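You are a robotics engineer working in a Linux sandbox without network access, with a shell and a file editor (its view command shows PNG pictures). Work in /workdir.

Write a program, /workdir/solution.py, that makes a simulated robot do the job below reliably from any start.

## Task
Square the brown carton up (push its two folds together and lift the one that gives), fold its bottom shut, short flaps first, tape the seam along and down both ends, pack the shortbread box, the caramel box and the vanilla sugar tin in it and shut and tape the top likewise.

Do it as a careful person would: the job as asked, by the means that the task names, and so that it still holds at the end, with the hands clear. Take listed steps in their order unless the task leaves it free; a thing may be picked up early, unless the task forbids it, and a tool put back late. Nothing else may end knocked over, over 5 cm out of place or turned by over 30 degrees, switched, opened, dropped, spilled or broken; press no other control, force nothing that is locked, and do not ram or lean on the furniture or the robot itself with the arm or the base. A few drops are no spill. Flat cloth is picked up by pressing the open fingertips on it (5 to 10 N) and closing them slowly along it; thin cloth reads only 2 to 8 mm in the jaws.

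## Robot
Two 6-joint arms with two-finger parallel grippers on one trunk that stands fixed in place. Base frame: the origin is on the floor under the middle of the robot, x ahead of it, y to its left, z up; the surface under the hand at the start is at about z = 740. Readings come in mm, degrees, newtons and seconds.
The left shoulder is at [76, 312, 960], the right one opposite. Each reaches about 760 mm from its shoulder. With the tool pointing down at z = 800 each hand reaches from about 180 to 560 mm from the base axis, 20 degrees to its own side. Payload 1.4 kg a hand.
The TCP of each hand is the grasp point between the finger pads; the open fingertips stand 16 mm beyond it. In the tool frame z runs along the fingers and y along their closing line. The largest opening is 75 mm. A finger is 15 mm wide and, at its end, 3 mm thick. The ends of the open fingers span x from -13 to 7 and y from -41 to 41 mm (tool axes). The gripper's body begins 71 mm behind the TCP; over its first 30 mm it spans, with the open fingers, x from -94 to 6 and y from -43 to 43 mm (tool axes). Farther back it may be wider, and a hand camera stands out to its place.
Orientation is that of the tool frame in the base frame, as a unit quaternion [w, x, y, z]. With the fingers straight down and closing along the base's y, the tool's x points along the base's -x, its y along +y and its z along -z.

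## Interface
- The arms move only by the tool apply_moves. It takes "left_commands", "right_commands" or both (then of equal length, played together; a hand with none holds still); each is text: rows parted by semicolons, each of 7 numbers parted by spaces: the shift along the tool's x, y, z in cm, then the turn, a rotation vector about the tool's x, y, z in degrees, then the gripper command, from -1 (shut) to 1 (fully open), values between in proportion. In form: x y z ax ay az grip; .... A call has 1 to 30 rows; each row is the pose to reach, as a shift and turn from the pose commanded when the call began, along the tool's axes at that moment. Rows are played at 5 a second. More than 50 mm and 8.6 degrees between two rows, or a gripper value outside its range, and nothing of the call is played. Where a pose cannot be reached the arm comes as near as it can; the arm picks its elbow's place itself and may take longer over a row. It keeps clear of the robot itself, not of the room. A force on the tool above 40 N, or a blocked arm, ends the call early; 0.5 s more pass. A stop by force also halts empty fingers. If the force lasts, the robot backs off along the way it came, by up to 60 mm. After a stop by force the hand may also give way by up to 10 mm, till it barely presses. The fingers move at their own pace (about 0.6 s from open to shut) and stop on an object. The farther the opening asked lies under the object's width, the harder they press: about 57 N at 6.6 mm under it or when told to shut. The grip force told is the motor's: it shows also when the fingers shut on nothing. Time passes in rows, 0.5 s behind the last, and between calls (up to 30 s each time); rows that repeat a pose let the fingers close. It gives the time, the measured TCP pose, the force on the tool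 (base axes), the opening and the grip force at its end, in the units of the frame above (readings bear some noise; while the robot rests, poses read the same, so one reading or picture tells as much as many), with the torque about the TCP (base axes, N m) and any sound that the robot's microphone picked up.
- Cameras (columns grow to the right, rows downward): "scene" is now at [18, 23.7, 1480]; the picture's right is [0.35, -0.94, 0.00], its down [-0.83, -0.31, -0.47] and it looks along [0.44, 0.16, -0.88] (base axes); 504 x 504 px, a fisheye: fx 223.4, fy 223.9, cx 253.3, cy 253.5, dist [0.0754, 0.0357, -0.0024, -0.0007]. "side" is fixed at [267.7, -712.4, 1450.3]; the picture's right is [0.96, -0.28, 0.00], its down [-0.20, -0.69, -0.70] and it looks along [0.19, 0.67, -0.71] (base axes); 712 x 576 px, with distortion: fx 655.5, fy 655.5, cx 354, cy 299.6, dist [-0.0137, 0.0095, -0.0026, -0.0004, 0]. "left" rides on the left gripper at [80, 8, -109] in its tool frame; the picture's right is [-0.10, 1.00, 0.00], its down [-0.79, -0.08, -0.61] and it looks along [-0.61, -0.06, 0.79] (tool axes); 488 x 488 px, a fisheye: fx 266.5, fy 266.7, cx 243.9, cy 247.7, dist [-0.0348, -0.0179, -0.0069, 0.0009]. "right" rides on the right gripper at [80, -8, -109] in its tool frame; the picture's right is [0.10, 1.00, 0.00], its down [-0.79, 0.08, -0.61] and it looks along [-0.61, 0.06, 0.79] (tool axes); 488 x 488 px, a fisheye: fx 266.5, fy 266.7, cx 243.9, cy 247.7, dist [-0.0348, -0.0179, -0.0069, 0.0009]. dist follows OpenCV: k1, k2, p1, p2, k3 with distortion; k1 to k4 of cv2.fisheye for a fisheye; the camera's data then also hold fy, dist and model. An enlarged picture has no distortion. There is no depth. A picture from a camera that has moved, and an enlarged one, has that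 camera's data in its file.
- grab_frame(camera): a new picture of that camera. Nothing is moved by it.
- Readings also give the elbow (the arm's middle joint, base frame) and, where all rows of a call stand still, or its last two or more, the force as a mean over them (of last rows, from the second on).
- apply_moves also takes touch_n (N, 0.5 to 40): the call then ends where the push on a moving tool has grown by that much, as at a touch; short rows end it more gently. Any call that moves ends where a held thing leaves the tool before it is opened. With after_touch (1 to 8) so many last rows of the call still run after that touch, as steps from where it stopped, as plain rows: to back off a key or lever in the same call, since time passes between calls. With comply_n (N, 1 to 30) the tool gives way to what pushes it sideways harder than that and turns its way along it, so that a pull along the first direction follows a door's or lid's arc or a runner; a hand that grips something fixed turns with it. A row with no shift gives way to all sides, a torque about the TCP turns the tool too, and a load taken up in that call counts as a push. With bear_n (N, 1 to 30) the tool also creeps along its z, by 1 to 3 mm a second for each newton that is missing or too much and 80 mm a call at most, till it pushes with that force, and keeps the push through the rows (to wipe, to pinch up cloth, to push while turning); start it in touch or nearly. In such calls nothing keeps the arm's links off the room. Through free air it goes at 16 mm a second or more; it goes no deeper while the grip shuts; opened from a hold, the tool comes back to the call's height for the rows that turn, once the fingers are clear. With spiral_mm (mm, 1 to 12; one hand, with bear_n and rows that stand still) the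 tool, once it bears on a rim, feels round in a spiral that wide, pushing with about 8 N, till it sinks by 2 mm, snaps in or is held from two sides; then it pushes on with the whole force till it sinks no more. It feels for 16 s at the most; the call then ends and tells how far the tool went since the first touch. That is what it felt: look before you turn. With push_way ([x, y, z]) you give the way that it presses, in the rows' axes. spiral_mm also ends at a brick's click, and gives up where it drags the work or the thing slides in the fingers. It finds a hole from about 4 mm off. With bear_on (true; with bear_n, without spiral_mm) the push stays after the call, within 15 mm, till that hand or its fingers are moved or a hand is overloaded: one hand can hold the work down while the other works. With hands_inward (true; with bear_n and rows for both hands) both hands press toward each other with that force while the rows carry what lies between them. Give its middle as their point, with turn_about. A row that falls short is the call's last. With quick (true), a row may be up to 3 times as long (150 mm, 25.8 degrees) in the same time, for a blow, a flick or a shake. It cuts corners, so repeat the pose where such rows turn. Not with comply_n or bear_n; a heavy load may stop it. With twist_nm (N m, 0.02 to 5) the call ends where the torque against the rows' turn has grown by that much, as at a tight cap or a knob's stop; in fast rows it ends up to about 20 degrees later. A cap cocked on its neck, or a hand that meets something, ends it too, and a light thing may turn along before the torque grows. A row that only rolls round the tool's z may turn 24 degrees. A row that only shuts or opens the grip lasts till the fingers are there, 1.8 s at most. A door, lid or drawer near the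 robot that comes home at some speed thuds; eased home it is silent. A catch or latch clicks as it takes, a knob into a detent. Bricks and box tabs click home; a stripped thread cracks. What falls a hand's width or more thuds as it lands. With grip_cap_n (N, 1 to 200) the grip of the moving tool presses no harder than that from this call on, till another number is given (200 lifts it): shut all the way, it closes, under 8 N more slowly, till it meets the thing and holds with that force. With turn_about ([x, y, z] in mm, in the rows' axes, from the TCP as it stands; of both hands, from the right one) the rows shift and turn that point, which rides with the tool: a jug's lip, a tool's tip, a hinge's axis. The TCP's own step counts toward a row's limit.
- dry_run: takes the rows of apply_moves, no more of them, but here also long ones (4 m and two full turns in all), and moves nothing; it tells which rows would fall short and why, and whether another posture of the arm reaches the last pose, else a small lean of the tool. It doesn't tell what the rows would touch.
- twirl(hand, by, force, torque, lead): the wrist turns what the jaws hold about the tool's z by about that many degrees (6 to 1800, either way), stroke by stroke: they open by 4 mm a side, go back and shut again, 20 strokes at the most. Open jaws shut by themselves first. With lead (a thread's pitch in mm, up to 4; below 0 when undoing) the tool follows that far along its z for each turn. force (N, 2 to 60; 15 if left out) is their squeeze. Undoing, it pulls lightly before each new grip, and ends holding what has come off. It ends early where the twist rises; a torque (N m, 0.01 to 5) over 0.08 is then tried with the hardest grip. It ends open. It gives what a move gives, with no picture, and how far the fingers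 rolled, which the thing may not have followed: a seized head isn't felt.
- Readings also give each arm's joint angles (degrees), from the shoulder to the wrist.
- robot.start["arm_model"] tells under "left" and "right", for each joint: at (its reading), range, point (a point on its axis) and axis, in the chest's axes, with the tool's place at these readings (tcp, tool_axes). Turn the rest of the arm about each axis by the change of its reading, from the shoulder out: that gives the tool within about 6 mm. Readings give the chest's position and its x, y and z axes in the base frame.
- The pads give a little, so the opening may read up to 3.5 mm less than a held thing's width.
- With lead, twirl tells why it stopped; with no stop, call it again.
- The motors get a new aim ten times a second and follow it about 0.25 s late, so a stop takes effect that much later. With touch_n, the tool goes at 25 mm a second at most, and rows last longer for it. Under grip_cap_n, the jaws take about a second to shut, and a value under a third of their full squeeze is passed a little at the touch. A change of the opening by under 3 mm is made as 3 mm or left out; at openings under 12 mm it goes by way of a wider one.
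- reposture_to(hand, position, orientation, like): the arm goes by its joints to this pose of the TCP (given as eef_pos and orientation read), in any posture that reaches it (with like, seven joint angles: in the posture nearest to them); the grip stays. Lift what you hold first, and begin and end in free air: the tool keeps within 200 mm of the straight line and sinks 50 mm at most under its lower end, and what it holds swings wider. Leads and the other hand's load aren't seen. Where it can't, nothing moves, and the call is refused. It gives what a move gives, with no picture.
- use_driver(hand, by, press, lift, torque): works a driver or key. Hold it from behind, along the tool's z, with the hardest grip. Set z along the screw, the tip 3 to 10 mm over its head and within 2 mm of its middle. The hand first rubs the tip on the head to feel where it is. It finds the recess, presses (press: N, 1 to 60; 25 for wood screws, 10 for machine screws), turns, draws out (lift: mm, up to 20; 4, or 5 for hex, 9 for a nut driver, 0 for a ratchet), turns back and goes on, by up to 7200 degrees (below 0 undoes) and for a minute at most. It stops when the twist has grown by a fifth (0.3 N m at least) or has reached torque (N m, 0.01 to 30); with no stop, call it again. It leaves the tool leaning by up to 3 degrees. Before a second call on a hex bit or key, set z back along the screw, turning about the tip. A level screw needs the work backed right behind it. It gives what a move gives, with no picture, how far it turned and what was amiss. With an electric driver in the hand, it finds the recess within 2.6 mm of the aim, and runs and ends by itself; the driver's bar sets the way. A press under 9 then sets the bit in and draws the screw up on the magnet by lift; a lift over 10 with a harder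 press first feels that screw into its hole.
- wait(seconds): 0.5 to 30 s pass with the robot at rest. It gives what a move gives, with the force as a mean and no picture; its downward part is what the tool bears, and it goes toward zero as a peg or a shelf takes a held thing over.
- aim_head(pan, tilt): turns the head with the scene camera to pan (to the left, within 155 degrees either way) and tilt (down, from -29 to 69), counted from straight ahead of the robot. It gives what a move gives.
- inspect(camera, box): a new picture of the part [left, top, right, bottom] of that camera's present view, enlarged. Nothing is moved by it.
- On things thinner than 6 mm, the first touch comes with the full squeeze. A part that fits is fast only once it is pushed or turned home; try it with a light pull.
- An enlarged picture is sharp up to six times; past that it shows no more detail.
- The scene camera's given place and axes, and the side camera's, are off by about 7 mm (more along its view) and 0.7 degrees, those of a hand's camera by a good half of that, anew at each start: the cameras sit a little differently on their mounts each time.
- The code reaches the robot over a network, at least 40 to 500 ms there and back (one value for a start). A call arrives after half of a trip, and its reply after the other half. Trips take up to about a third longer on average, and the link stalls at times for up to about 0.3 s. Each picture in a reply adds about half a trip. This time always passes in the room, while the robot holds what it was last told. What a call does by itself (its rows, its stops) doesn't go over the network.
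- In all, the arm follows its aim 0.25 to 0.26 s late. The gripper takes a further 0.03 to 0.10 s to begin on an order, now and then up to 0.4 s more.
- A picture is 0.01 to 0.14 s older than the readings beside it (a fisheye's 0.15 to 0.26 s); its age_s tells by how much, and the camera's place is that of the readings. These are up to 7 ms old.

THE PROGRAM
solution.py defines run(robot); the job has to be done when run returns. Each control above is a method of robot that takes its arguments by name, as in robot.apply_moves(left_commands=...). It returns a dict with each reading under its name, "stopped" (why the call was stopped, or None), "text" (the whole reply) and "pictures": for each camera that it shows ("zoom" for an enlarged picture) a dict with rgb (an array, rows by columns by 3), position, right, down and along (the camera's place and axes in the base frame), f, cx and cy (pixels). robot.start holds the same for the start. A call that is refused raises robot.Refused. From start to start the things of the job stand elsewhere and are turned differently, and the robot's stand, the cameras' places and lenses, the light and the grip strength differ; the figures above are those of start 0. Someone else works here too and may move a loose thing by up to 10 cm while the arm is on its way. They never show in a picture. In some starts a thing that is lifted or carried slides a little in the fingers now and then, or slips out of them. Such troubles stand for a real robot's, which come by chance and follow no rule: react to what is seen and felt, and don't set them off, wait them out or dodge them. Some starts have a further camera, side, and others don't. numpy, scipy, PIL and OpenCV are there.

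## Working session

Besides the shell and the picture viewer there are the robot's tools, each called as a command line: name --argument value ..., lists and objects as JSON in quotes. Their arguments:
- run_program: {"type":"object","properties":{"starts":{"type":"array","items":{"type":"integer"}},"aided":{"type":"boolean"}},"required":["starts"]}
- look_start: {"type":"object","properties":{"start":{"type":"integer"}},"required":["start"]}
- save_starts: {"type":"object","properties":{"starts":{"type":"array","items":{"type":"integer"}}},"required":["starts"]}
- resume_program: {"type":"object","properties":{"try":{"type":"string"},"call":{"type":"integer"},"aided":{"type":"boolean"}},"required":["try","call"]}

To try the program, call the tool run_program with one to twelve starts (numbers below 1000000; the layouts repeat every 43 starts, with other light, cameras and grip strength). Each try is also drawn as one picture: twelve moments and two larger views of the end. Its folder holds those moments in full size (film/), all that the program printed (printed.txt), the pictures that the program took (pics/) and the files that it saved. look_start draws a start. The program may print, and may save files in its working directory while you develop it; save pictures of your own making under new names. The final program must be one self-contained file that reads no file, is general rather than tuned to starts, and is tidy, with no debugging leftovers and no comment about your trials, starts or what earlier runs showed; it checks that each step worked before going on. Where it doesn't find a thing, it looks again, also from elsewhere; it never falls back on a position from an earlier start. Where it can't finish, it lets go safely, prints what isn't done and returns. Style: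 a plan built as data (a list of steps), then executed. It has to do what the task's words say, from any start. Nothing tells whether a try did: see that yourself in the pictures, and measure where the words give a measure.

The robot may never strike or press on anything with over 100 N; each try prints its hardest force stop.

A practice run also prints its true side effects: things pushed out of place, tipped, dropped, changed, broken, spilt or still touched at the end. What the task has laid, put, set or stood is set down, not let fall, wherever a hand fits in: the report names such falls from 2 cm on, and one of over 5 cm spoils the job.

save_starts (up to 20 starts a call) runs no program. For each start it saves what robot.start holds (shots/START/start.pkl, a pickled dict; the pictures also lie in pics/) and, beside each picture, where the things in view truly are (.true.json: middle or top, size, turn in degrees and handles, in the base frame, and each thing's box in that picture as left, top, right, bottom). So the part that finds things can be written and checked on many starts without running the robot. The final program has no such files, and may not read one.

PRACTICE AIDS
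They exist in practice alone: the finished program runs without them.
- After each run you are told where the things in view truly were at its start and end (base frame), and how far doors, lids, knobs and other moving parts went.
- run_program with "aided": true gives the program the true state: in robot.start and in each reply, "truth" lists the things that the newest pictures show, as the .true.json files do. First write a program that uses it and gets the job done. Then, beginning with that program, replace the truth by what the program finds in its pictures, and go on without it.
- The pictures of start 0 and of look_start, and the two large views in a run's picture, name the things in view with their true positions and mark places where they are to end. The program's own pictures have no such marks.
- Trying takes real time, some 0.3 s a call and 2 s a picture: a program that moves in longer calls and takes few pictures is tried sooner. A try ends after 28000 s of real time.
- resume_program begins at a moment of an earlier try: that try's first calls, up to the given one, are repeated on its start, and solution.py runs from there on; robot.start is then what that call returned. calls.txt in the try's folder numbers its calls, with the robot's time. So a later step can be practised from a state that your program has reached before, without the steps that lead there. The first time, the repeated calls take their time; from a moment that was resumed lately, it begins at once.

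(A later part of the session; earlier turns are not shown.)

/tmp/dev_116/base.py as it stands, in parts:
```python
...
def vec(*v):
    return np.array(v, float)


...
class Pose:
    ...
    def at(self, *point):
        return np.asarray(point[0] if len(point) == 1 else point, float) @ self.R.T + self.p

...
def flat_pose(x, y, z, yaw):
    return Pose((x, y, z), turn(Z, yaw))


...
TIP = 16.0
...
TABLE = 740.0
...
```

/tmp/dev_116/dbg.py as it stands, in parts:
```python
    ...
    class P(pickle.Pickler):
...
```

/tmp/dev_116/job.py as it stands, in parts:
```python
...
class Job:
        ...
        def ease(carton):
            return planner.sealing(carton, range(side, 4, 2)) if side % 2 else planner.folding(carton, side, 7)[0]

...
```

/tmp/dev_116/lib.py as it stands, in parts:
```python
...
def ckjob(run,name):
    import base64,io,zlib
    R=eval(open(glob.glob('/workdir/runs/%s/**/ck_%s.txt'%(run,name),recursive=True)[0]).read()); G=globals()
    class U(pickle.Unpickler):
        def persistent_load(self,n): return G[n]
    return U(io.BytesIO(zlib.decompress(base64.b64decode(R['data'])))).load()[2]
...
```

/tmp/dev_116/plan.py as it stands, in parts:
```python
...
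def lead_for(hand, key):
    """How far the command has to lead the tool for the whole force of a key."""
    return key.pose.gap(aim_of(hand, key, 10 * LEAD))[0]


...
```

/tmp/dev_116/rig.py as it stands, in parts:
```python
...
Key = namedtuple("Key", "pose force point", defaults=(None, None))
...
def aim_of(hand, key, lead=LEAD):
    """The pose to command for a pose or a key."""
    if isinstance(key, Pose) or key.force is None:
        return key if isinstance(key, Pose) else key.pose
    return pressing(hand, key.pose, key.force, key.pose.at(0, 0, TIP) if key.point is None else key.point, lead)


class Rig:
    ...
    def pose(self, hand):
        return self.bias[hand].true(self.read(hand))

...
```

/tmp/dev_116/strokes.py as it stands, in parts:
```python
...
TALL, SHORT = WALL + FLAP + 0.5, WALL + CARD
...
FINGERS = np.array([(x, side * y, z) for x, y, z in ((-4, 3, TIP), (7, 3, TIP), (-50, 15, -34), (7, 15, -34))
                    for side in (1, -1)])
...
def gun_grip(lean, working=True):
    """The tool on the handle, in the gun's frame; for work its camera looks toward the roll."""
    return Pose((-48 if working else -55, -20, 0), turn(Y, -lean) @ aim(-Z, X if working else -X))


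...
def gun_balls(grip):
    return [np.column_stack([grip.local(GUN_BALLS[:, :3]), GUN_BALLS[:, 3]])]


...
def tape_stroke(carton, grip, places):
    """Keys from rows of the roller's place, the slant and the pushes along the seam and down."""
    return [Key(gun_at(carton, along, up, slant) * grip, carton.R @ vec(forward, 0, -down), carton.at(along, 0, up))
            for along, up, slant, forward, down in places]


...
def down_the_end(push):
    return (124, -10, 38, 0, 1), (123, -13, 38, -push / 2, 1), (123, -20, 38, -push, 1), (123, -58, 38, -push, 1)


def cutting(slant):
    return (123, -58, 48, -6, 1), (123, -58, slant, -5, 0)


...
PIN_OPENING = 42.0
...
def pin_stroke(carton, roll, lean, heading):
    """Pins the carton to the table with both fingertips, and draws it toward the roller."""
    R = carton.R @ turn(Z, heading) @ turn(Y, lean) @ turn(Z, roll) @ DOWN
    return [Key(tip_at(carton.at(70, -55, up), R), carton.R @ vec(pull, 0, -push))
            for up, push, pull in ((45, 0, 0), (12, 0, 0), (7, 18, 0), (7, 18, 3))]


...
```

```bash
cd /workdir/dev; cat rig.py; cat dbg.py | head -130; grep -h "pin\|roll (124\|roll (123" /workdir/runs/11[4-6]*/printed.txt | head -0; ls /workdir/runs | tail -40
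```

```text
# ---------------------------------------------------------------- motion

class Trouble(Exception):
    """A step did not work out."""


Key = namedtuple("Key", "pose force point", defaults=(None, None))
Key.__doc__ = "A tool pose at which a point of the tool (the fingertip, if none is given) exerts a force."


def other(hand):
    return "left" if hand == "right" else "right"


def tip_at(point, R):
    return Pose(point - TIP * R[:, 2], R)


def aim_of(hand, key, lead=LEAD):
    """The pose to command for a pose or a key."""
    if isinstance(key, Pose) or key.force is None:
        return key if isinstance(key, Pose) else key.pose
    return pressing(hand, key.pose, key.force, key.pose.at(0, 0, TIP) if key.point is None else key.point, lead)


class Rig:
    """The robot, moved by true poses in the base frame."""

    def __init__(self, robot):
        self.robot = robot
        self.now = dict(robot.start)
        self.bias, self.head_fix, self.head = {h: Bias(h) for h in HANDS}, Pose(), None
        self.told = {h: self.read(h) for h in HANDS}
        self.sent = {h: self.pose(h) for h in HANDS}
        self.jaw = {h: min(1.0, self.opening(h) / 37.5 - 1) for h in HANDS}
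        self.carried = {h: np.zeros((0, 4)) for h in HANDS}
        self.load = {h: None for h in HANDS}
        self.adrift = {h: False for h in HANDS}
        self.boxes = {}
        self.heard = []
        self.dice = np.random.default_rng(0)

    def call(self, name, **arguments):
        reply = getattr(self.robot, name)(**arguments)
        self.now.update(reply)
        self.heard += [word.strip() for row in reply["text"].splitlines() if row.startswith("heard:")
                       for word in row[6:].split(",")]
        for hand in HANDS:
            if hand + " hand" in (reply.get("stopped") or ""):
                self.halted(hand)
        return reply

    def halted(self, hand):
        """After a stop, the hand's aim is about where it has got to."""
        self.told[hand], self.sent[hand], self.adrift[hand] = self.read(hand), self.pose(hand), True

    def read(self, hand):
        w, x, y, z = self.now[hand + "_orientation"]
        return Pose(self.now[hand + "_eef_pos"], Rotation.from_quat([x, y, z, w]).as_matrix())

    def pose(self, hand):
        return self.bias[hand].true(self.read(hand))

    def tip(self, hand):
        return self.pose(hand).at(0, 0, TIP)

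    def force(self, hand):
        return np.array(self.now[hand + "_contact_force"], float)

    def opening(self, hand):
        return self.now[hand + "_opening"]

    def adopt(self, biases, head_fix):
        self.bias, self.head_fix = biases, head_fix
        self.sent = {h: biases[h].true(self.told[h]) for h in HANDS}

    def correct(self, hand, shift):
        """Takes the hand to lie by a shift off where it was thought to be."""
        self.bias[hand].base = self.bias[hand].base.moved(shift)
        self.sent[hand] = self.sent[hand].moved(shift)

    def look(self, point=None, radius=None):
        """The head's whole picture, or an enlarged one of the room around a point."""
        if point is None:
            view = self.head = View(self.call("grab_frame", camera="scene")["pictures"]["scene"])
        else:
            half = radius * self.head.f[0] / np.linalg.norm(point - self.head.pose.p)
            middle = np.clip(self.head.project(point), half, vec(*self.head.clear.shape[::-1]) - half)
            box = [int(v) for v in (*(middle - half), *(middle + half))]
            view = View(self.call("inspect", camera="scene", box=box)["pictures"]["zoom"])
        view.pose = self.head_fix * view.pose
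        for hand in HANDS:
            centres, radii = self.arm(hand)
            view.hide(centres[0], radii)
        return view

    def snapshot(self, hand):
        """A hand camera's picture, with the camera's place as told."""
        self.call("wait", seconds=0.5)
        return View(self.call("grab_frame", camera=hand)["pictures"][hand])

    def glance(self, hand):
        """A hand camera's picture, with the camera's true place and the gripper left out."""
        view = self.snapshot(hand)
        view.pose = self.bias[hand].camera(self.read(hand), view.pose)
        balls = hand_balls(self.opening(hand))[:20]
        view.hide(self.pose(hand).at(balls[:, :3]), balls[:, 3])
        return view

    def command(self, hand, pose):
        """What the motors are told, so that the tool and its load come to a pose."""
        if self.load[hand] is not None:
            weight, point = self.load[hand]
            pose = pressing(hand, pose, weight * Z, pose.at(point))
        return self.bias[hand].read(pose)

    def play(self, rows, **options):
        """Plays equally long lists of poses, one for each hand. Tells why it stopped early."""
        for first in range(0, len(next(iter(rows.values()))), 30):
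            told = {h: [self.command(h, pose) for pose in poses[first:first + 30]] for h, poses in rows.items()}
            commands = {h + "_commands": "; ".join(
                "%.3f %.3f %.3f %.3f %.3f %.3f %.3f" % (*(step.p / 10), *rotvec(step.R), self.jaw[h])
                for step in (self.told[h].inv() * pose for pose in poses)) for h, poses in told.items()}
            reply = self.call("apply_moves", **commands, **options)
            stopped = reply["stopped"]
            short = [float(mm) for mm in re.findall(r"short by ([\d.]+) mm", reply["text"])]
            if max(short, default=0) > 15:
                stopped = stopped or "out of reach"
            for hand, poses in rows.items():
                self.told[hand], self.sent[hand] = told[hand][-1], poses[first:first + 30][-1]
                self.adrift[hand] |= bool(short)
                if stopped:
                    self.halted(hand)
            if stopped:
                return stopped
        return None

    def move(self, ways, step=20.0, swing=5.0, hold=0, **options):
        """Straight lines through poses or keys; the hands reach their n-th ones together."""
        rows, at = {h: [] for h in ways}, {h: self.sent[h] for h in ways}
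        for i in range(max(map(len, ways.values()))):
            goal = {h: aim_of(h, way[min(i, len(way) - 1)]) for h, way in ways.items()}
            n = max(1, math.ceil(np.max([np.divide(at[h].gap(goal[h]), (step, swing)) for h in ways]) - 1e-6))
            for h in ways:
                rows[h] += [at[h].blend(goal[h], (k + 1) / n) for k in range(n)]
            at = goal
        stopped = self.play({h: r + r[-1:] * hold for h, r in rows.items()}, **options)
        if stopped and "touch_n" not in options:
            raise Trouble("a move was stopped: %s" % stopped)
        return stopped

    def go(self, hand, *way, **options):
        return self.move({hand: way}, **options)

    def set_jaws(self, width, *hands):
        """The opening that the hands take up during their next move."""
        for hand in hands:
            self.jaw[hand] = float(np.clip(width / 37.5 - 1, -1, 1))

    def grip(self, hand, width, rows=4, **options):
        self.set_jaws(width, hand)
        self.play({hand: [self.sent[hand]] * rows}, **options)
        return self.opening(hand)

    def arm(self, hand, q=None):
        opening = max(self.opening(hand), 37.5 * (self.jaw[hand] + 1))
        balls = np.vstack([hand_balls(opening), self.carried[hand]])
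        return arm_balls(hand, joints_for(hand, self.pose(hand)) if q is None else q, balls)

    def route(self, hand, start, goal, wanted=30.0):
        """Postures from start to goal that keep clear of what is known to stand around."""
        neighbour = self.arm(other(hand))

        def room(q):
            return clearance(self.arm(hand, q), self.boxes.values(), neighbour)

        def ways(bends):
            return np.clip(start + (goal - start) * t + humps @ bends, *(JOINT_RANGE + (5, -5)).T)

        t = np.linspace(0, 1, 25)[:, None]
        ends = np.minimum(room(np.array([start, goal])) - 3.0, wanted)
        weights = vec(3, 3, 2.5, 2, 1.5, 1)
        humps = np.hstack([np.sin(math.pi * t), np.sin(2 * math.pi * t) / 2, np.sin(3 * math.pi * t) / 3])
        need = np.minimum(wanted, np.minimum(ends[0] + 200 * t[:, 0], ends[1] + 200 * (1 - t[:, 0])))
        best, spread = np.zeros((3, 6)), 0.0
        for attempt in range(20):
            bends = best + spread * self.dice.normal(size=(60 if spread else 1, 3, 6))
            bends[0] = best
            q = ways(bends)
            lack = np.maximum(need - room(q.reshape(-1, 6)).reshape(len(q), -1), 0)
            cost = 10 * lack.sum(1) + np.linalg.norm(np.diff(q, axis=1) * weights, axis=-1).sum(1)
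            k = np.argmin(cost)
            best, spread = bends[k], 18.0 * 0.9 ** attempt
            if lack[k].max() < 1.0 and attempt % 5 == 0:
                break
        if lack[k].max() > 15.0:
            raise Trouble("no free way for the %s arm" % hand)
        return q[k]

    def travel(self, hand, goal):
        """Takes a hand through free air to a pose."""
        if margin(hand, goal) < 0:
            raise Trouble("out of the %s arm's reach" % hand)
        if np.all(np.array(self.sent[hand].gap(goal)) < 1.0):
            return
        way = self.route(hand, joints_for(hand, self.sent[hand]), joints_for(hand, goal))
        fine = np.column_stack([np.interp(np.linspace(0, 24, 241), np.arange(25), column) for column in way.T])
        poses = [tool_at(hand, q) for q in fine] + [goal]
        rows, last = [], self.sent[hand]
        for pose, following in zip(poses, poses[1:]):
            if np.any(np.array(last.gap(following)) > (36.0, 7.0)):
                rows.append(pose)
                last = pose
        if self.play({hand: rows + [goal]}):
            raise Trouble("the %s arm was stopped on its way" % hand)
        if self.adrift[hand] or self.pose(hand).gap(goal)[0] > 22:
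            print('   anchor',hand,self.adrift[hand],fm(self.pose(hand).gap(goal)))
            self.anchor(hand)

    def anchor(self, hand):
        """Gives the motors their aim outright: after a move that fell short it is known only roughly."""
        x, y, z, w = Rotation.from_matrix(self.told[hand].R).as_quat()
        try:
            self.call("reposture_to", hand=hand, position=self.told[hand].p.tolist(), orientation=[w, x, y, z],
                      like=list(self.now[hand + "_joint angles"]))
            self.adrift[hand] = False
        except self.robot.Refused:
            pass


# ======================= dev only
np.set_printoptions(precision=1, suppress=True, linewidth=200)
TRUTH = {}; CALLS=[0]; FRAME=[Pose()]
def fm(v,n=0): return '('+' '.join('%.*f'%(n,x) for x in v)+')'
_call=Rig.call
def _counted(self,name,**a):
    r=_call(self,name,**a); CALLS[0]+=1
    for t in r.get('truth') or []: TRUTH[t['name'].replace('brown carton ', '').replace('brown ','')] = t
    if r.get('stopped') and 'touch_n' not in a: print('   !stop',CALLS[0],str(r['stopped'])[:70]); show(self,'',st=True)
    for l in r['text'].split('\n'):
        if any(w in l for w in ('out of reach','leant','slid','slip','left the')) or l.startswith('heard') and set(l[6:].replace(',',' ').split())-{'rip'}: print('   !',CALLS[0],l[:130])
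    return r
Rig.call=_counted
def show(rig, tag='', hands=HANDS, st=False):
    s = '%-7s' % (tag,); F=FRAME[0]
    for h in hands:
        p = rig.pose(h)
        s += ' %s%s F%s' % (h[0].upper(), fm(F.local(p.at(0,0,16))), fm(rig.force(h)@F.R))
        if 0.3<rig.opening(h)<74: s+=' o%.1f'%rig.opening(h)
    print(s, end='' if st else '\n')
    if st: state('',keys=st)
def state(tag='', keys=True):
    T=TRUTH; s = ' <%s> ' % tag
    if 'carton' in T: s += 'c%s y%.0f t%s ' % (fm(FRAME[0].local(T['carton']['centre'])), T['carton']['yaw'], T['carton']['tilt'])
    for k in sorted(T, key=lambda k: k.split()[::-1]):
        if 'now' in T[k]:
            n=''.join(w[0] for w in k.split()[:2])
            if (keys is True and (abs(T[k]['now'])>2 and n not in('bw','rw') or n=='lw')) or (keys is not True and n in keys): s += '%s=%.0f ' % (n, T[k]['now'])
    print(s)
def ctruth():
    """middle of the walls; x toward the left wall, y toward the back wall"""
    g=lambda n:vec(*TRUTH[n]['centre'])
    l,r=g('left wall'),g('right wall'); c=(l+r)/2; x=unit(l-r); y=g('back wall')-g('carton'); y=unit(y-x*(x@y))
    return Pose(c,np.column_stack([x,y,np.cross(x,y)]))
def gtruth():
    g=TRUTH['red tape gun']; c=vec(*g['centre']); h=vec(*g['handles'][0])-c
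    return flat_pose(*c, math.degrees(math.atan2(-h[1],-h[0]))-10.4)
SIDE=[None]
def side(rig,point,size):
    if SIDE[0] is None:
        try: SIDE[0]=View(rig.call('grab_frame',camera='side')['pictures']['side'])
        except Exception: SIDE[0]=False
    v=SIDE[0]
    if not v: return
    uv=v.project(np.array(point,float)); r=size/2*v.f[0]/np.linalg.norm(point-v.pose.p)
    rig.call('inspect',camera='side',box=[int(a) for a in (max(0,uv[0]-r*1.23),max(0,uv[1]-r),min(712,uv[0]+r*1.23),min(576,uv[1]+r))])
def ck(job,name):
    import pickle,base64,io,zlib
    rig=job.rig; job.bench.edges=None if name[0]!='!' else job.bench.edges; keep=rig.robot,rig.now; rig.robot=rig.now=None
    if rig.head is not None: rig.head.rgb=None
    G=globals()
    class P(pickle.Pickler):
        def persistent_id(self,o): return o.__name__ if isinstance(o,type) and G.get(o.__name__) is o and o.__module__==__name__ else None
    b=io.BytesIO(); P(b).dump((CALLS[0],FRAME[0],job)); rig.robot,rig.now=keep
    open('ck_%s.txt'%name,'w').write("{'calls':%d,'data':%r}"%(CALLS[0],base64.b64encode(zlib.compress(b.getvalue())).decode()))
def boot(robot):
    import pickle,base64,io,zlib
    if 'RESUME' not in globals(): return Job(robot)
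    G=globals()
    class U(pickle.Unpickler):
        def persistent_load(self,n): return G[n]
    CALLS[0],FRAME[0],old=U(io.BytesIO(zlib.decompress(base64.b64decode(RESUME['data'])))).load()
    job=Job(robot)
    for new,o in ((job.rig,old.rig),(job.bench,old.bench),(job,old)):
        new.__dict__.update({k:v for k,v in o.__dict__.items() if k not in('rig','bench','robot','now')})
    return job
def struth(H):
    c=ctruth(); x=c.R[:,0]*(1 if c.R[1,0]>0 else -1)
    return flat_pose(*c.p[:2],740+H,math.degrees(math.atan2(x[1],x[0])))
_find=Bench.find; _fit=fit; SC=[]; QUIET=[False]
def fit(*a,**k):
    r=_fit(*a,**k); SC.append(r[0]); return r
def _f(self,name,cands,shift,swing,hand=None):
    SC.clear(); P,k=_find(self,name,cands,shift,swing,hand); T=None; n=len(cands); extra=''
    try:
        if name=='carton':
            f=self.forms[k]; extra='sk%.0f %s'%(f.skew,'' if f.flaps else 'lying')
            if f.flaps: T=struth(f.size)
            else: c=TRUTH['carton']; T=flat_pose(*c['centre'][:2],740,wrap(c['yaw']+90,180))
        elif name=='tape gun': T=gtruth()
    except KeyError: pass
    if not QUIET[0] or len(SC)>n: print('  see %s %s sc %.2f%s %s'%(name[:9],fm([*P.p[:2],P.yaw]),max(SC[-n:]),' (retry %.2f)'%max(SC[:n]) if len(SC)>n else '',extra), '' if T is None else 'err '+fm([*(P.p-T.p)[:2],wrap(P.yaw-T.yaw,180)],1))
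    return P,k
Bench.find=_f
def spy(cls,name):
    f=getattr(cls,name); depth=spy.depth
    def g(self,*a,**k):
        depth[0]+=1
        try: r=f(self,*a,**k)
        finally: depth[0]-=1
        if depth[0]==0 and not QUIET[0]: print('  plan',name,str(('%.0f'%r[0],r[1],*[list(x) for x in r[2:]]) if isinstance(r,tuple) else r).replace(' | z 0.00 0.00 1.00',''))
        return r
    setattr(cls,name,g)
spy.depth=[0]
for n in('crimping','folding','taping','sealing_place','overturning','clamping','raising','rolling','parking','packing_place','relaying','towing','pulling','squeezing'): spy(Planner,n)
def tip_angle():
    c=ctruth(); return c
def cstate(tag=''):
    c=ctruth(); x=c.R[:,0]; f=cross(x,Z); print('   <%s> mid%s head %.0f roll %.0f ang %.0f lw %.0f'%(tag,fm(c.p),math.degrees(math.atan2(x[1],x[0])),math.degrees(math.asin(x[2])),math.degrees(math.atan2(c.R[:,1]@f,c.R[2,1])),TRUTH['left wall']['now']))

def gun_err(job):
    """true gun in the frame of the believed gun: centre shift, dip and yaw of the handle"""
    g=TRUTH['red tape gun']; P=job.rig.pose('right')*job.held['right'][1].inv()
    c=P.local(g['centre']); h=unit(P.local(g['handles'][0])-c); h0=unit((-93,-17,0))
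    R=Rotation.align_vectors([h],[h0])[0].as_matrix()
    return 'dc%s rot%s droller%s'%(fm(c),fm(rotvec(R)),fm(Pose(c,R).at(GUN_ROLLER)-GUN_ROLLER))
def roller(job):
    G=job.rig.pose('right')*job.held['right'][1].inv(); C=job.bench.carton; d=-G.R[:,0]@C.R
    return 'roller%s slant %.0f F%s'%(fm(C.local(G.at(GUN_ROLLER))),math.degrees(math.atan2(d[2],d[0])),fm(job.rig.force('right')@C.R))

def drive(robot,first=0,last=99):
    import time,traceback
    job=boot(robot)
    for number,(what,step,*arguments) in list(enumerate(PLAN))[first:last]:
        for job.attempt in range(ATTEMPTS):
            print('== %d %s [%d] call %d t %.0f cpu %.0f'%(number,what,job.attempt,CALLS[0],job.rig.now['clock'],time.process_time()))
            try:
                step(job,*arguments); break
            except (Trouble,robot.Refused) as trouble:
                print('TROUBLE',trouble,'@',[f.name for f in traceback.extract_tb(trouble.__traceback__)][1:]); state()
                try: job.recover()
                except (Trouble,robot.Refused) as t2: print('TROUBLE in recover',t2)
        else:
            print('GAVE UP'); return job
        e=job.bench.edges; ck(job,str(number+1)); job.bench.edges=e
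    print('FINISHED'); return job
092_start2
093_start2
094_start2
095_start2
096_start2
097_start2
098_start2
099_start2
100_start2
101_start2
102_start0
103_start0
104_start0
105_start2
106_start2
107_start0
108_start0
109_start0
110_start0
110_start14
110_start2
110_start4
111_start13
111_start14
111_start2
111_start9
112_start9
113_start9
114_start2
114_start3
114_start8
114_start9
115_start10
115_start17
115_start45
115_start52
116_start11
116_start12
116_start18
116_start95
```

```bash
cd /workdir/runs; for d in 110_* 111_* 114_* 115_* 116_*; do echo "## $d"; awk '/^== (11|23) /{on=1;print substr($0,1,14)} /^== (12|24) /{on=0} on&&/plan taping/{last=$0} on&&/^hold/{print "   ",last} on&&/see carton/{s=$0; if(h){print "      after",s}else{b=s}} on&&/^hold/{print "      before",b; h=1} /^== /{h=0} on&&/TROUBLE/{print "     ",substr($0,1,100)}' $d/printed.txt | cut -c1-110; done
```

```text
## 110_start0
== 11 stand it
## 110_start14
## 110_start2
## 110_start4
## 111_start13
== 11 tape the
      TROUBLE a move was stopped: stopped in row 4 (right hand): the held thing left the tool; the command
== 11 tape the
      TROUBLE out of the right arm's reach @ ['tape', 'take_gun', 'hover', 'travel']
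== 11 tape the
      plan taping ('11', (5, (50, 0), (0, 60, -55)))
      before   see carton (421 -121 132) sc 0.40 sk90  err (0.2 3.3 0.3)
      after   see carton (438 -122 138) sc 0.40 sk90  err (2.7 -0.3 0.2)
== 23 tape the
      plan taping ('12', (15, (50, 0), (180, 60, -55)))
      before   see carton (466 -161 131) sc 0.45 sk90  err (2.8 0.1 0.3)
      after   see carton (466 -161 131) sc 0.43 sk90  err (2.8 0.1 0.3)
## 111_start14
== 11 tape the
      plan taping ('10', (15, (50, 0), (0, 60, -70)))
      before   see carton (435 -128 134) sc 0.37 sk90  err (-0.3 1.6 0.3)
      after   see carton (465 -115 150) sc 0.43 sk90  err (19.4 18.4 14.9)
      TROUBLE the tape does not run along the seam and down both ends @ ['tape']
      after   see carton (464 -115 150) sc 0.43 sk90  err (18.8 18.4 14.9)
== 11 tape the
      plan taping ('7', (5, (50, 0), (180, 60, -55)))
      before   see carton (471 -118 150) sc 0.47 sk90  err (1.1 -0.5 0.2)
      after   see carton (488 -120 152) sc 0.42 sk90  err (1.1 -1.0 -0.2)
## 111_start2
== 11 tape the
      plan taping ('11', (15, (50, 0), (0, 72, -70)))
      before   see carton (443 -174 133) sc 0.35 sk90  err (4.8 -0.5 0.4)
      after   see carton (442 -173 133) sc 0.32 sk90  err (0.8 0.3 0.1)
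## 111_start9
## 114_start2
== 11 tape the
      plan taping ('15', (15, (50, 0), (0, 60, -70)))
      before   see carton (445 -152 141) sc 0.33 sk86  err (-0.3 3.2 1.5)
      after   see carton (447 -147 143) sc 0.25 sk86  err (-1.3 7.8 3.2)
## 114_start3
== 11 tape the
      plan taping ('12', (15, (50, 0), (180, 60, -55)))
      before   see carton (458 -145 132) sc 0.31 sk90  err (2.7 -2.3 -0.6)
      after   see carton (474 -159 136) sc 0.31 sk90  err (3.9 -2.6 0.0)
== 23 tape the
      plan taping ('10', (15, (50, 0), (180, 60, -55)))
      before   see carton (454 -164 130) sc 0.41 sk90  err (3.4 -3.0 0.2)
      after   see carton (451 -162 130) sc 0.40 sk90  err (-0.3 -0.7 0.5)
## 114_start8
== 11 tape the
      plan taping ('12', (15, (50, 0), (180, 60, -55)))
      before   see carton (433 -141 132) sc 0.35 sk90  err (-0.6 1.1 0.5)
      after   see carton (442 -148 134) sc 0.38 sk90  err (2.2 -2.5 0.8)
== 23 tape the
      plan taping ('14', (15, (50, 0), (180, 72, -55)))
      before   see carton (469 -147 129) sc 0.33 sk90  err (-1.4 0.6 0.1)
      after   see carton (470 -149 129) sc 0.48 sk90  err (-0.8 -1.1 0.5)
## 114_start9
== 11 tape the
      plan taping ('8', (5, (50, 0), (180, 60, -55)))
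      before   see carton (341 -249 131) sc 0.43 sk88  err (-0.0 -1.5 -0.6)
      after   see carton (357 -279 141) sc 0.36 sk88  err (-1.1 -1.3 -0.2)
      TROUBLE the tape does not run along the seam and down both ends @ ['tape']
      after   see carton (357 -279 141) sc 0.36 sk88  err (-1.1 -1.3 -0.2)
== 11 tape the
      plan taping ('9', (5, (50, 0), (0, 60, -70)))
      before   see carton (352 -242 130) sc 0.49 sk88  err (0.0 -1.2 0.0)
      after   see carton (371 -236 138) sc 0.32 sk88  err (-0.2 -0.4 -0.3)
      TROUBLE the tape does not run along the seam and down both ends @ ['tape']
      after   see carton (374 -238 138) sc 0.33 sk88  err (2.4 -3.0 -0.3)
== 11 tape the
      plan taping ('12', (15, (50, 0), (180, 60, -55)))
      before   see carton (374 -238 138) sc 0.46 sk88  err (2.4 -3.0 -0.3)
      after   see carton (396 -251 144) sc 0.35 sk88  err (-0.2 -1.2 0.0)
      TROUBLE the tape does not run along the seam and down both ends @ ['tape']
      after   see carton (396 -251 144) sc 0.37 sk88  err (-0.2 -1.2 0.0)
== 11 tape the
      plan taping ('7', (5, (50, 0), (0, 60, -70)))
      before   see carton (374 -251 130) sc 0.38 sk88  err (0.2 -0.2 -0.3)
      after   see carton (396 -246 140) sc 0.35 sk88  err (-0.8 -1.1 -0.5)
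      TROUBLE the tape does not run along the seam and down both ends @ ['tape']
      after   see carton (396 -246 140) sc 0.34 sk88  err (-0.8 -1.1 -0.5)
== 11 tape the
      plan taping ('11', (5, (50, 0), (0, 60, -70)))
      before   see carton (361 -234 130) sc 0.48 sk88  err (0.3 -1.1 -0.0)
      after   see carton (381 -231 137) sc 0.32 sk88  err (2.1 -3.9 -0.7)
      TROUBLE the tape does not run along the seam and down both ends @ ['tape']
      after   see carton (378 -229 137) sc 0.35 sk88  err (-0.1 -1.3 -0.6)
## 115_start10
== 11 tape the
      plan taping ('15', (15, (50, 0), (0, 60, -70)))
      before   see carton (438 -145 135) sc 0.38 sk90  err (-0.5 -0.4 0.3)
      after   see carton (441 -141 138) sc 0.31 sk90  err (-5.3 1.8 0.5)
== 23 tape the
      plan taping ('9', (5, (50, 0), (0, 60, -55)))
      before   see carton (448 -163 129) sc 0.33 sk90  err (0.6 -2.5 0.2)
      after   see carton (445 -159 129) sc 0.39 sk90  err (-2.5 -0.1 0.4)
## 115_start17
== 11 tape the
      plan taping ('11', (15, (50, 0), (0, 60, -55)))
      before   see carton (462 -140 132) sc 0.34 sk90  err (2.8 0.1 0.2)
      after   see carton (488 -131 146) sc 0.38 sk90  err (22.6 13.7 13.3)
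== 23 tape the
      plan taping ('13', (15, (50, 0), (0, 60, -55)))
      before   see carton (475 -144 131) sc 0.37 sk90  err (2.2 -1.8 0.1)
      after   see carton (471 -141 131) sc 0.39 sk90  err (-1.2 1.5 -0.1)
## 115_start45
== 11 tape the
      plan taping ('14', (5, (50, 0), (0, 60, -70)))
      before   see carton (429 -142 135) sc 0.37 sk88  err (1.1 1.7 0.5)
      after   see carton (442 -140 140) sc 0.36 sk88  err (1.8 -0.3 0.3)
== 23 tape the
      plan taping ('4', (35, (50, 0), (0, 60, -55)))
      before   see carton (458 -166 129) sc 0.35 sk90  err (-1.8 2.0 -0.3)
      after   see carton (457 -166 129) sc 0.33 sk90  err (-2.6 2.3 -0.1)
## 115_start52
== 11 tape the
      plan taping ('11', (5, (50, 0), (0, 60, -70)))
      before   see carton (375 -222 131) sc 0.44 sk88  err (-0.3 0.9 0.3)
      after   see carton (392 -224 138) sc 0.30 sk88  err (3.2 -5.1 0.0)
## 116_start11
== 11 tape the
      TROUBLE out of the right arm's reach @ ['tape', 'move_gun', 'lay_gun', 'travel']
      TROUBLE in recover out of the right arm's reach
== 11 tape the
      TROUBLE out of the right arm's reach @ ['tape', 'find_gun', '_f', 'find', 'look_over', 'travel']
      TROUBLE in recover out of the right arm's reach
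== 11 tape the
      TROUBLE out of the right arm's reach @ ['tape', 'find_gun', '_f', 'find', 'look_over', 'travel']
      TROUBLE in recover out of the right arm's reach
== 11 tape the
      TROUBLE out of the right arm's reach @ ['tape', 'find_gun', '_f', 'find', 'look_over', 'travel']
      TROUBLE in recover out of the right arm's reach
== 11 tape the
      TROUBLE out of the right arm's reach @ ['tape', 'find_gun', '_f', 'find', 'look_over', 'travel']
      TROUBLE in recover out of the right arm's reach
== 11 tape the
      TROUBLE out of the right arm's reach @ ['tape', 'find_gun', '_f', 'find', 'look_over', 'travel']
      TROUBLE in recover out of the right arm's reach
== 11 tape the
      TROUBLE out of the right arm's reach @ ['tape', 'find_gun', '_f', 'find', 'look_over', 'travel']
      TROUBLE in recover out of the right arm's reach
## 116_start12
== 11 tape the
      plan taping ('12', (15, (50, 0), (180, 60, -55)))
      before   see carton (472 -155 137) sc 0.33 sk90  err (-3.2 2.9 0.3)
      after   see carton (469 -190 146) sc 0.24 sk90  err (-32.8 21.3 -0.5)
      TROUBLE the tape does not run along the seam and down both ends @ ['tape']
      after   see carton (505 -214 147) sc 0.37 sk90  err (4.0 -3.4 -0.3)
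== 11 tape the
## 116_start18
== 11 tape the
      plan taping ('15', (15, (50, 0), (0, 60, -70)))
      before   see carton (460 -144 139) sc 0.36 sk86  err (1.5 -2.5 0.4)
      after   see carton (484 -127 152) sc 0.34 sk86  err (-4.6 1.0 0.0)
== 23 tape the
      plan taping ('10', (5, (50, 0), (0, 60, -55)))
      before   see carton (451 -160 129) sc 0.41 sk90  err (-2.3 0.5 0.2)
      after   see carton (451 -159 129) sc 0.41 sk90  err (-3.4 0.1 0.4)
## 116_start95
== 11 tape the
      plan taping ('6', (5, (50, 0), (180, 60, -55)))
      before   see carton (362 -242 134) sc 0.42 sk90  err (-2.0 2.2 0.1)
      after   see carton (385 -258 140) sc 0.33 sk90  err (-0.2 0.3 -0.6)
== 23 tape the
```

```bash
cd /workdir/dev; grep -n "DOWN =\|^def turn\|^def aim\|^LEAD\|SIDEWAYS_LEAD\|^TIP" -A1 base.py | head -30; grep -n "def pressing" -A22 base.py; grep -n "def hand_balls" -A16 base.py; cat > t.py <<'E'
from lib import *
C=flat_pose(0,0,0,0)
for roll in (0,180):
  for lean in (45,60,72):
    k=pin_stroke(C,roll,lean,-55)[2]
    print(roll,lean,np.round(k.pose.at(FINGERS[::2]*(1,0,1))).tolist(), np.round(k.pose.at(80,0,-116)))
E
python3 t.py; awk '/^== 11 /{on=1} /^== 12 /{on=0} on' ../runs/116_start12/printed.txt | grep "roll (\|grip" | head -14 | cut -c1-130;  awk '/^== 11 /{on=1} /^== 12 /{on=0} on' ../runs/116_start18/printed.txt | grep "roll (\|grip" | head -14 | cut -c1-130
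```

```text
40:def turn(axis, degrees):
41-    return cv2.Rodrigues(unit(axis) * math.radians(degrees))[0]
--
56:def aim(z, x):
57-    """Tool axes with the fingers along z and the camera's side towards x."""
--
116:TIP = 16.0
117-STIFFNESS = vec(80, 80, 80, 10, 10, 10)
118:LEAD, SIDEWAYS_LEAD = 100.0, 135.0
119-JOINT_RANGE = np.array([[-148, 173], [-88, 118], [2, 175], [-88, 88], [2, 178], [-118, 118]], float)
179:def pressing(hand, pose, force, point, lead=LEAD):
180-    """The command under which the soft arm rests at a pose while a point of it exerts a force.
181-
182-    The command leads the tool by a limited way only, or the arm would count as blocked.
183-    """
184-    q = joints_for(hand, pose)
185-    give = np.degrees(torques(hand, q, force, point) / STIFFNESS)
186-    return tool_at(hand, q + give * lead / max(lead, pose.gap(tool_at(hand, q + give))[0]))
187-
188-
189-def margin(hand, pose):
190-    """Degrees left to the nearest joint limit, or millimetres to the arm's full stretch; below zero a pose is out of reach."""
191-    q = joints_for(hand, pose)
192-    return min(np.min(q - JOINT_RANGE[:, 0]), np.min(JOINT_RANGE[:, 1] - q), 2 * UPPER_ARM * (1 - cos(q[2] / 2 - 7)) - 1)
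193-
194-
195-# ---------------------------------------------------------------- room taken by the arms
196-
197-TABLE = 740.0
198-STAND = Pose((0, 0, 790)), vec(172, 407, 107)
199-
200-
201-def hand_balls(opening):
201:def hand_balls(opening):
202-    """Balls (x, y, z, radius) in the tool frame that cover the gripper and its camera, from the tips on."""
203-    finger = np.array([(0, 2, 11, 6), (-2, 4, 0, 8), (-8, 7, -14, 13), (-20, 10, -32, 18), (-5, 12, -50, 14),
204-                       (-40, 12, -48, 18), (-75, 12, -62, 20)]) + vec(0, opening / 2, 0, 0)
205-    half = np.vstack([finger, [(x, 25, -88, 20) for x in (-12, -44, -76)]])
206-    return np.vstack([np.hstack([half, half * vec(1, -1, 1, 1)]).reshape(-1, 4),
207-                      [(-44, 0, -120, 38), (-44, 0, -166, 40), (15, 0, -125, 16), (45, 0, -128, 16), (80, 0, -120, 27)]])
208-
209-
210-def arm_balls(hand, q, balls):
211-    """Centres and radii of the balls that cover the whole arm, for many postures at once."""
212-    q = np.radians(np.atleast_2d(q))
213-    s = SIGN[hand]
214-
215-    def about(axis, angles):
216-        return Rotation.from_rotvec(angles[:, None] * axis).as_matrix()
217-
0 45 [[72.0, -57.0, 4.0], [67.0, -51.0, 12.0], [111.0, -113.0, 7.0], [87.0, -80.0, 47.0]] [ 91. -85. 157.]
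0 60 [[71.0, -57.0, 4.0], [68.0, -52.0, 13.0], [109.0, -111.0, -11.0], [93.0, -88.0, 38.0]] [ 113. -116.  142.]
0 72 [[71.0, -56.0, 3.0], [69.0, -53.0, 14.0], [106.0, -107.0, -25.0], [96.0, -92.0, 29.0]] [ 128. -138.  124.]
180 45 [[68.0, -53.0, 10.0], [73.0, -59.0, 2.0], [70.0, -55.0, 78.0], [93.0, -88.0, 37.0]] [ 156. -178.   44.]
180 60 [[69.0, -53.0, 10.0], [72.0, -58.0, 1.0], [80.0, -70.0, 75.0], [97.0, -93.0, 26.0]] [ 159. -181.    4.]
180 72 [[69.0, -54.0, 11.0], [71.0, -57.0, 0.0], [88.0, -81.0, 70.0], [99.0, -96.0, 16.0]] [ 156. -178.  -28.]
    grip 0.21 moved (4 7)
    grip 0.83 moved (1 1)
   roll (-123, -5, 105, 5, 0) rr roller(-122 5 -13) slant 106 F(-4 1 -6)
   roll (-55, 16, 80, 1, 7) rrr roller(-46 2 12) slant 82 F(-1 -0 4)
    grip 0.79 moved (0 0)
   roll (95, 16, 38, 1, 7) rrrrrr roller(97 3 11) slant 39 F(0 -0 2)
    grip 0.82 moved (0 0)
   roll (123, 6, 38, 0, 2)  roller(127 5 -6) slant 39 F(-1 2 -4)
   roll (123, -58, 38, -7, 1) r roller(70 46 -48) slant 29 F(1 -1 -3)
   roll (123, -58, 57, -5, 0)  roller(77 24 -53) slant 50 F(-1 1 -6)
   roll (123, -58, 68, -5, 0)  roller(75 10 -49) slant 61 F(1 -1 -4)
   roll (160, 40, 55, 0, 0) s roller(159 -0 40) slant 55 F(-1 0 -3)
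    grip 0.78 moved (0 0)
    grip 0.44 moved (2 18)
    grip 0.84 moved (2 1)
   roll (-123, -5, 105, 5, 0) rr roller(-119 3 -12) slant 107 F(-3 2 -6)
   roll (-55, 16, 80, 1, 7) rr roller(-48 1 16) slant 81 F(-2 0 4)
    grip 0.81 moved (0 0)
   roll (95, 16, 38, 1, 7) rrrrr roller(96 1 15) slant 39 F(-1 -0 3)
    grip 0.83 moved (0 0)
   roll (123, 6, 38, 0, 2) r roller(128 -4 7) slant 39 F(0 -0 -3)
   roll (123, -58, 38, -7, 1) r roller(100 22 -58) slant 34 F(5 1 -2)
   roll (123, -58, 57, -5, 0) s roller(106 5 -52) slant 53 F(6 2 -2)
   roll (160, 40, 55, 0, 0)  roller(158 -1 39) slant 55 F(-1 -1 -5)
    grip 0.80 moved (0 1)
```

```bash
cd /workdir/runs/116_start12; ls . film | head -50; grep -n "^== 11" printed.txt | head -3; sed -n 1,3p calls.txt | cut -c1-300; awk '/^== 11 /{on=1} /^== 12 /{on=0} on' printed.txt | head -32 | cut -c1-150
```

```text
.:
calls.txt
ck_1.txt
ck_10.txt
ck_11.txt
ck_12.txt
ck_2.txt
ck_3.txt
ck_4.txt
ck_5.txt
ck_6.txt
ck_7.txt
ck_8.txt
ck_9.txt
film
film.png
pics
printed.txt
solution.py

film:
00_0s.png
01_42s.png
02_83s.png
03_139s.png
04_200s.png
05_335s.png
06_497s.png
07_692s.png
08_856s.png
09_1061s.png
10_1239s.png
11_1527s.png
108:== 11 tape the bottom along and down both ends [0] call 198 t 531 cpu 40
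143:== 11 tape the bottom along and down both ends [1] call 271 t 718 cpu 46
1 3.7 s apply_moves
2 6.9 s apply_moves
3 8.2 s aim_head
== 11 tape the bottom along and down both ends [0] call 198 t 531 cpu 40
  plan taping ('12', (15, (50, 0), (180, 60, -55)))
  plan taping ('12', (15, (50, 0), (180, 60, -55)))
  see tape gun (448 -568 7) sc 0.75  err (-6.7 7.3 0.3)
  plan parking ('10', ([420.7 -594.0 778.0 | x 0.96 0.29 0.00],))
  see tape gun (459 -574 7) sc 0.63  err (4.3 0.5 0.0)
  see tape gun (459 -574 7) sc 0.68  err (4.3 0.5 0.0)
    grip 0.21 moved (4 7)
  see tape gun (410 -591 17) sc 0.73  err (-7.2 7.3 0.0)
  see tape gun (416 -597 17) sc 0.70  err (-0.5 1.2 0.0)
  plan taping ('12', (15, (50, 0), (180, 60, -55)))
  see carton (472 -155 137) sc 0.33 sk90  err (-3.2 2.9 0.3)
hold    L(412 -99 918) F(-1 1 14) o24.9
 <> c(419 -212 866) y-43 t90 bb=90 fb=90 lb=91 rb=92 lw=87 
   at (82 0 2)
    grip 0.83 moved (1 1)
   roll (-123, -5, 105, 5, 0) rr roller(-122 5 -13) slant 106 F(-4 1 -6)
   roll (-55, 16, 80, 1, 7) rrr roller(-46 2 12) slant 82 F(-1 -0 4)
    grip 0.79 moved (0 0)
   roll (95, 16, 38, 1, 7) rrrrrr roller(97 3 11) slant 39 F(0 -0 2)
    grip 0.82 moved (0 0)
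   roll (123, 6, 38, 0, 2)  roller(127 5 -6) slant 39 F(-1 2 -4)
   roll (123, -58, 38, -7, 1) r roller(70 46 -48) slant 29 F(1 -1 -3)
   roll (123, -58, 57, -5, 0)  roller(77 24 -53) slant 50 F(-1 1 -6)
   roll (123, -58, 68, -5, 0)  roller(75 10 -49) slant 61 F(1 -1 -4)
   ! 252 heard: snap
   roll (160, 40, 55, 0, 0) s roller(159 -0 40) slant 55 F(-1 0 -3)
    grip 0.78 moved (0 0)
  see carton (469 -190 146) sc 0.24 sk90  err (-32.8 21.3 -0.5)
   tape (0.31 0.28 0.28 0.23 0.15 0.17 0.13 0.11 0.54)
   tape (0.31 0.28 0.28 0.23 0.15 0.17 0.13 0.11 0.54)
   tape (0.03 0.02 0.02)
```

```bash
cd /workdir/dev; cat > t.py <<'E'
from lib import *
for run,pose,lean in (('116_start12',(472,-155,137),15),('116_start18',(460,-144,139),15),('116_start95',(362,-242,134),5)):
    job=ckjob(run,'11'); P=job.planner; C=flat_pose(*pose[:2],TABLE+TALL,pose[2]); grip=gun_grip(lean); last=down_the_end(7)+cutting(57)[1:]
    print(run)
    for roll in (0,180,90,-90):
      for ln in (30,45,60):
        row=[]
        for hd in (-40,-55,-70,-90):
            st=pin_stroke(C,roll,ln,hd); both=('carton','gun')
            e1=P.ease('left',st[:1]+st[-1:],PIN_OPENING,ignore=both)
            e2=P.ease('right',tape_stroke(C,grip,last),22,gun_balls(grip),st[-1],ignore=both) if e1>-40 else -50
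            k=st[2]; L=lead_for('left',k) if e1>-40 else 0
            cx=Key(k.pose,C.R@vec(1,0,0)); c=(aim_of('left',cx).at(0,0,TIP)-k.pose.at(0,0,TIP))@C.R if e1>-40 else vec(0,0,0)
            row.append('%3.0f %3.0f L%3.0f cx%4.1f'%(e1,e2,L,c[0]))
        print('%4d %2d | '%(roll,ln)+' | '.join(row))
E
python3 t.py
```

```text
116_start12
   0 30 | -50 -50 L  0 cx 0.0 |   3  12 L114 cx 4.8 | -50 -50 L  0 cx 0.0 | -50 -50 L  0 cx 0.0
   0 45 | -50 -50 L  0 cx 0.0 |   3  14 L125 cx 3.4 | -50 -50 L  0 cx 0.0 | -50 -50 L  0 cx 0.0
   0 60 | -50 -50 L  0 cx 0.0 | -50 -50 L  0 cx 0.0 |   9  15 L122 cx 1.9 | -50 -50 L  0 cx 0.0
 180 30 | -50 -50 L  0 cx 0.0 | -50 -50 L  0 cx 0.0 | -50 -50 L  0 cx 0.0 | -50 -50 L  0 cx 0.0
 180 45 |  15  -3 L122 cx 5.7 |  15   3 L107 cx 5.8 | -50 -50 L  0 cx 0.0 | -50 -50 L  0 cx 0.0
 180 60 |  15   5 L139 cx 4.3 |  15  12 L120 cx 4.4 | -50 -50 L  0 cx 0.0 | -50 -50 L  0 cx 0.0
  90 30 | -50 -50 L  0 cx 0.0 | -50 -50 L  0 cx 0.0 | -50 -50 L  0 cx 0.0 | -50 -50 L  0 cx 0.0
  90 45 | -50 -50 L  0 cx 0.0 | -50 -50 L  0 cx 0.0 | -50 -50 L  0 cx 0.0 | -50 -50 L  0 cx 0.0
  90 60 | -50 -50 L  0 cx 0.0 | -50 -50 L  0 cx 0.0 | -50 -50 L  0 cx 0.0 | -50 -50 L  0 cx 0.0
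 -90 30 | -50 -50 L  0 cx 0.0 | -50 -50 L  0 cx 0.0 | -50 -50 L  0 cx 0.0 | -50 -50 L  0 cx 0.0
 -90 45 |  15   1 L117 cx 4.3 | -50 -50 L  0 cx 0.0 | -50 -50 L  0 cx 0.0 | -50 -50 L  0 cx 0.0
 -90 60 |  15  11 L124 cx 3.2 |  15  15 L115 cx 2.9 | -50 -50 L  0 cx 0.0 | -50 -50 L  0 cx 0.0
116_start18
   0 30 | -50 -50 L  0 cx 0.0 |   1  12 L113 cx 5.0 |   1  15 L101 cx 4.9 | -50 -50 L  0 cx 0.0
   0 45 | -50 -50 L  0 cx 0.0 |   0  14 L123 cx 3.5 |  13  15 L111 cx 3.4 | -50 -50 L  0 cx 0.0
   0 60 | -50 -50 L  0 cx 0.0 | -50 -50 L  0 cx 0.0 |  15  15 L118 cx 2.0 | -50 -50 L  0 cx 0.0
 180 30 |  15  -8 L 95 cx 6.9 | -50 -50 L  0 cx 0.0 | -50 -50 L  0 cx 0.0 | -50 -50 L  0 cx 0.0
 180 45 |  15  -3 L120 cx 5.9 |  15   3 L106 cx 6.0 | -50 -50 L  0 cx 0.0 | -50 -50 L  0 cx 0.0
 180 60 |  15   5 L138 cx 4.4 |  15  12 L118 cx 4.6 |  15  15 L104 cx 4.6 | -50 -50 L  0 cx 0.0
  90 30 | -50 -50 L  0 cx 0.0 | -50 -50 L  0 cx 0.0 | -50 -50 L  0 cx 0.0 | -50 -50 L  0 cx 0.0
  90 45 | -50 -50 L  0 cx 0.0 | -50 -50 L  0 cx 0.0 | -50 -50 L  0 cx 0.0 | -50 -50 L  0 cx 0.0
  90 60 | -50 -50 L  0 cx 0.0 | -50 -50 L  0 cx 0.0 | -50 -50 L  0 cx 0.0 | -50 -50 L  0 cx 0.0
 -90 30 |  15 -11 L100 cx 5.8 | -50 -50 L  0 cx 0.0 | -50 -50 L  0 cx 0.0 | -50 -50 L  0 cx 0.0
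 -90 45 |  15   1 L115 cx 4.5 |  15  15 L104 cx 4.3 | -50 -50 L  0 cx 0.0 | -50 -50 L  0 cx 0.0
 -90 60 |  15  11 L122 cx 3.3 |  15  15 L111 cx 3.1 | -50 -50 L  0 cx 0.0 | -50 -50 L  0 cx 0.0
116_start95
   0 30 | -50 -50 L  0 cx 0.0 | -50 -50 L  0 cx 0.0 |   7   6 L111 cx 5.3 | -50 -50 L  0 cx 0.0
   0 45 | -50 -50 L  0 cx 0.0 | -50 -50 L  0 cx 0.0 |   8   6 L122 cx 3.8 | -50 -50 L  0 cx 0.0
   0 60 | -50 -50 L  0 cx 0.0 | -50 -50 L  0 cx 0.0 |   5   6 L127 cx 2.6 | -50 -50 L  0 cx 0.0
 180 30 |   9  -8 L102 cx 6.9 | -50 -50 L  0 cx 0.0 | -50 -50 L  0 cx 0.0 | -50 -50 L  0 cx 0.0
 180 45 |  15  -3 L132 cx 6.0 |  15   3 L118 cx 6.3 |   9   6 L103 cx 6.3 | -50 -50 L  0 cx 0.0
 180 60 |  15   5 L154 cx 4.7 |  15   6 L134 cx 5.1 |  15   6 L116 cx 5.1 | -50 -50 L  0 cx 0.0
  90 30 |   2 -23 L137 cx 6.1 | -50 -50 L  0 cx 0.0 | -50 -50 L  0 cx 0.0 | -50 -50 L  0 cx 0.0
  90 45 |   4 -19 L168 cx 4.8 | -50 -50 L  0 cx 0.0 | -50 -50 L  0 cx 0.0 | -50 -50 L  0 cx 0.0
  90 60 |   9 -10 L189 cx 3.3 | -50 -50 L  0 cx 0.0 | -50 -50 L  0 cx 0.0 | -50 -50 L  0 cx 0.0
 -90 30 |  15 -11 L110 cx 6.1 | -50 -50 L  0 cx 0.0 | -50 -50 L  0 cx 0.0 | -50 -50 L  0 cx 0.0
 -90 45 |  15   1 L129 cx 5.0 |  15   6 L114 cx 4.9 | -50 -50 L  0 cx 0.0 | -50 -50 L  0 cx 0.0
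 -90 60 |  15   6 L139 cx 3.9 |  15   6 L120 cx 3.9 |  15   6 L113 cx 3.3 | -50 -50 L  0 cx 0.0
```

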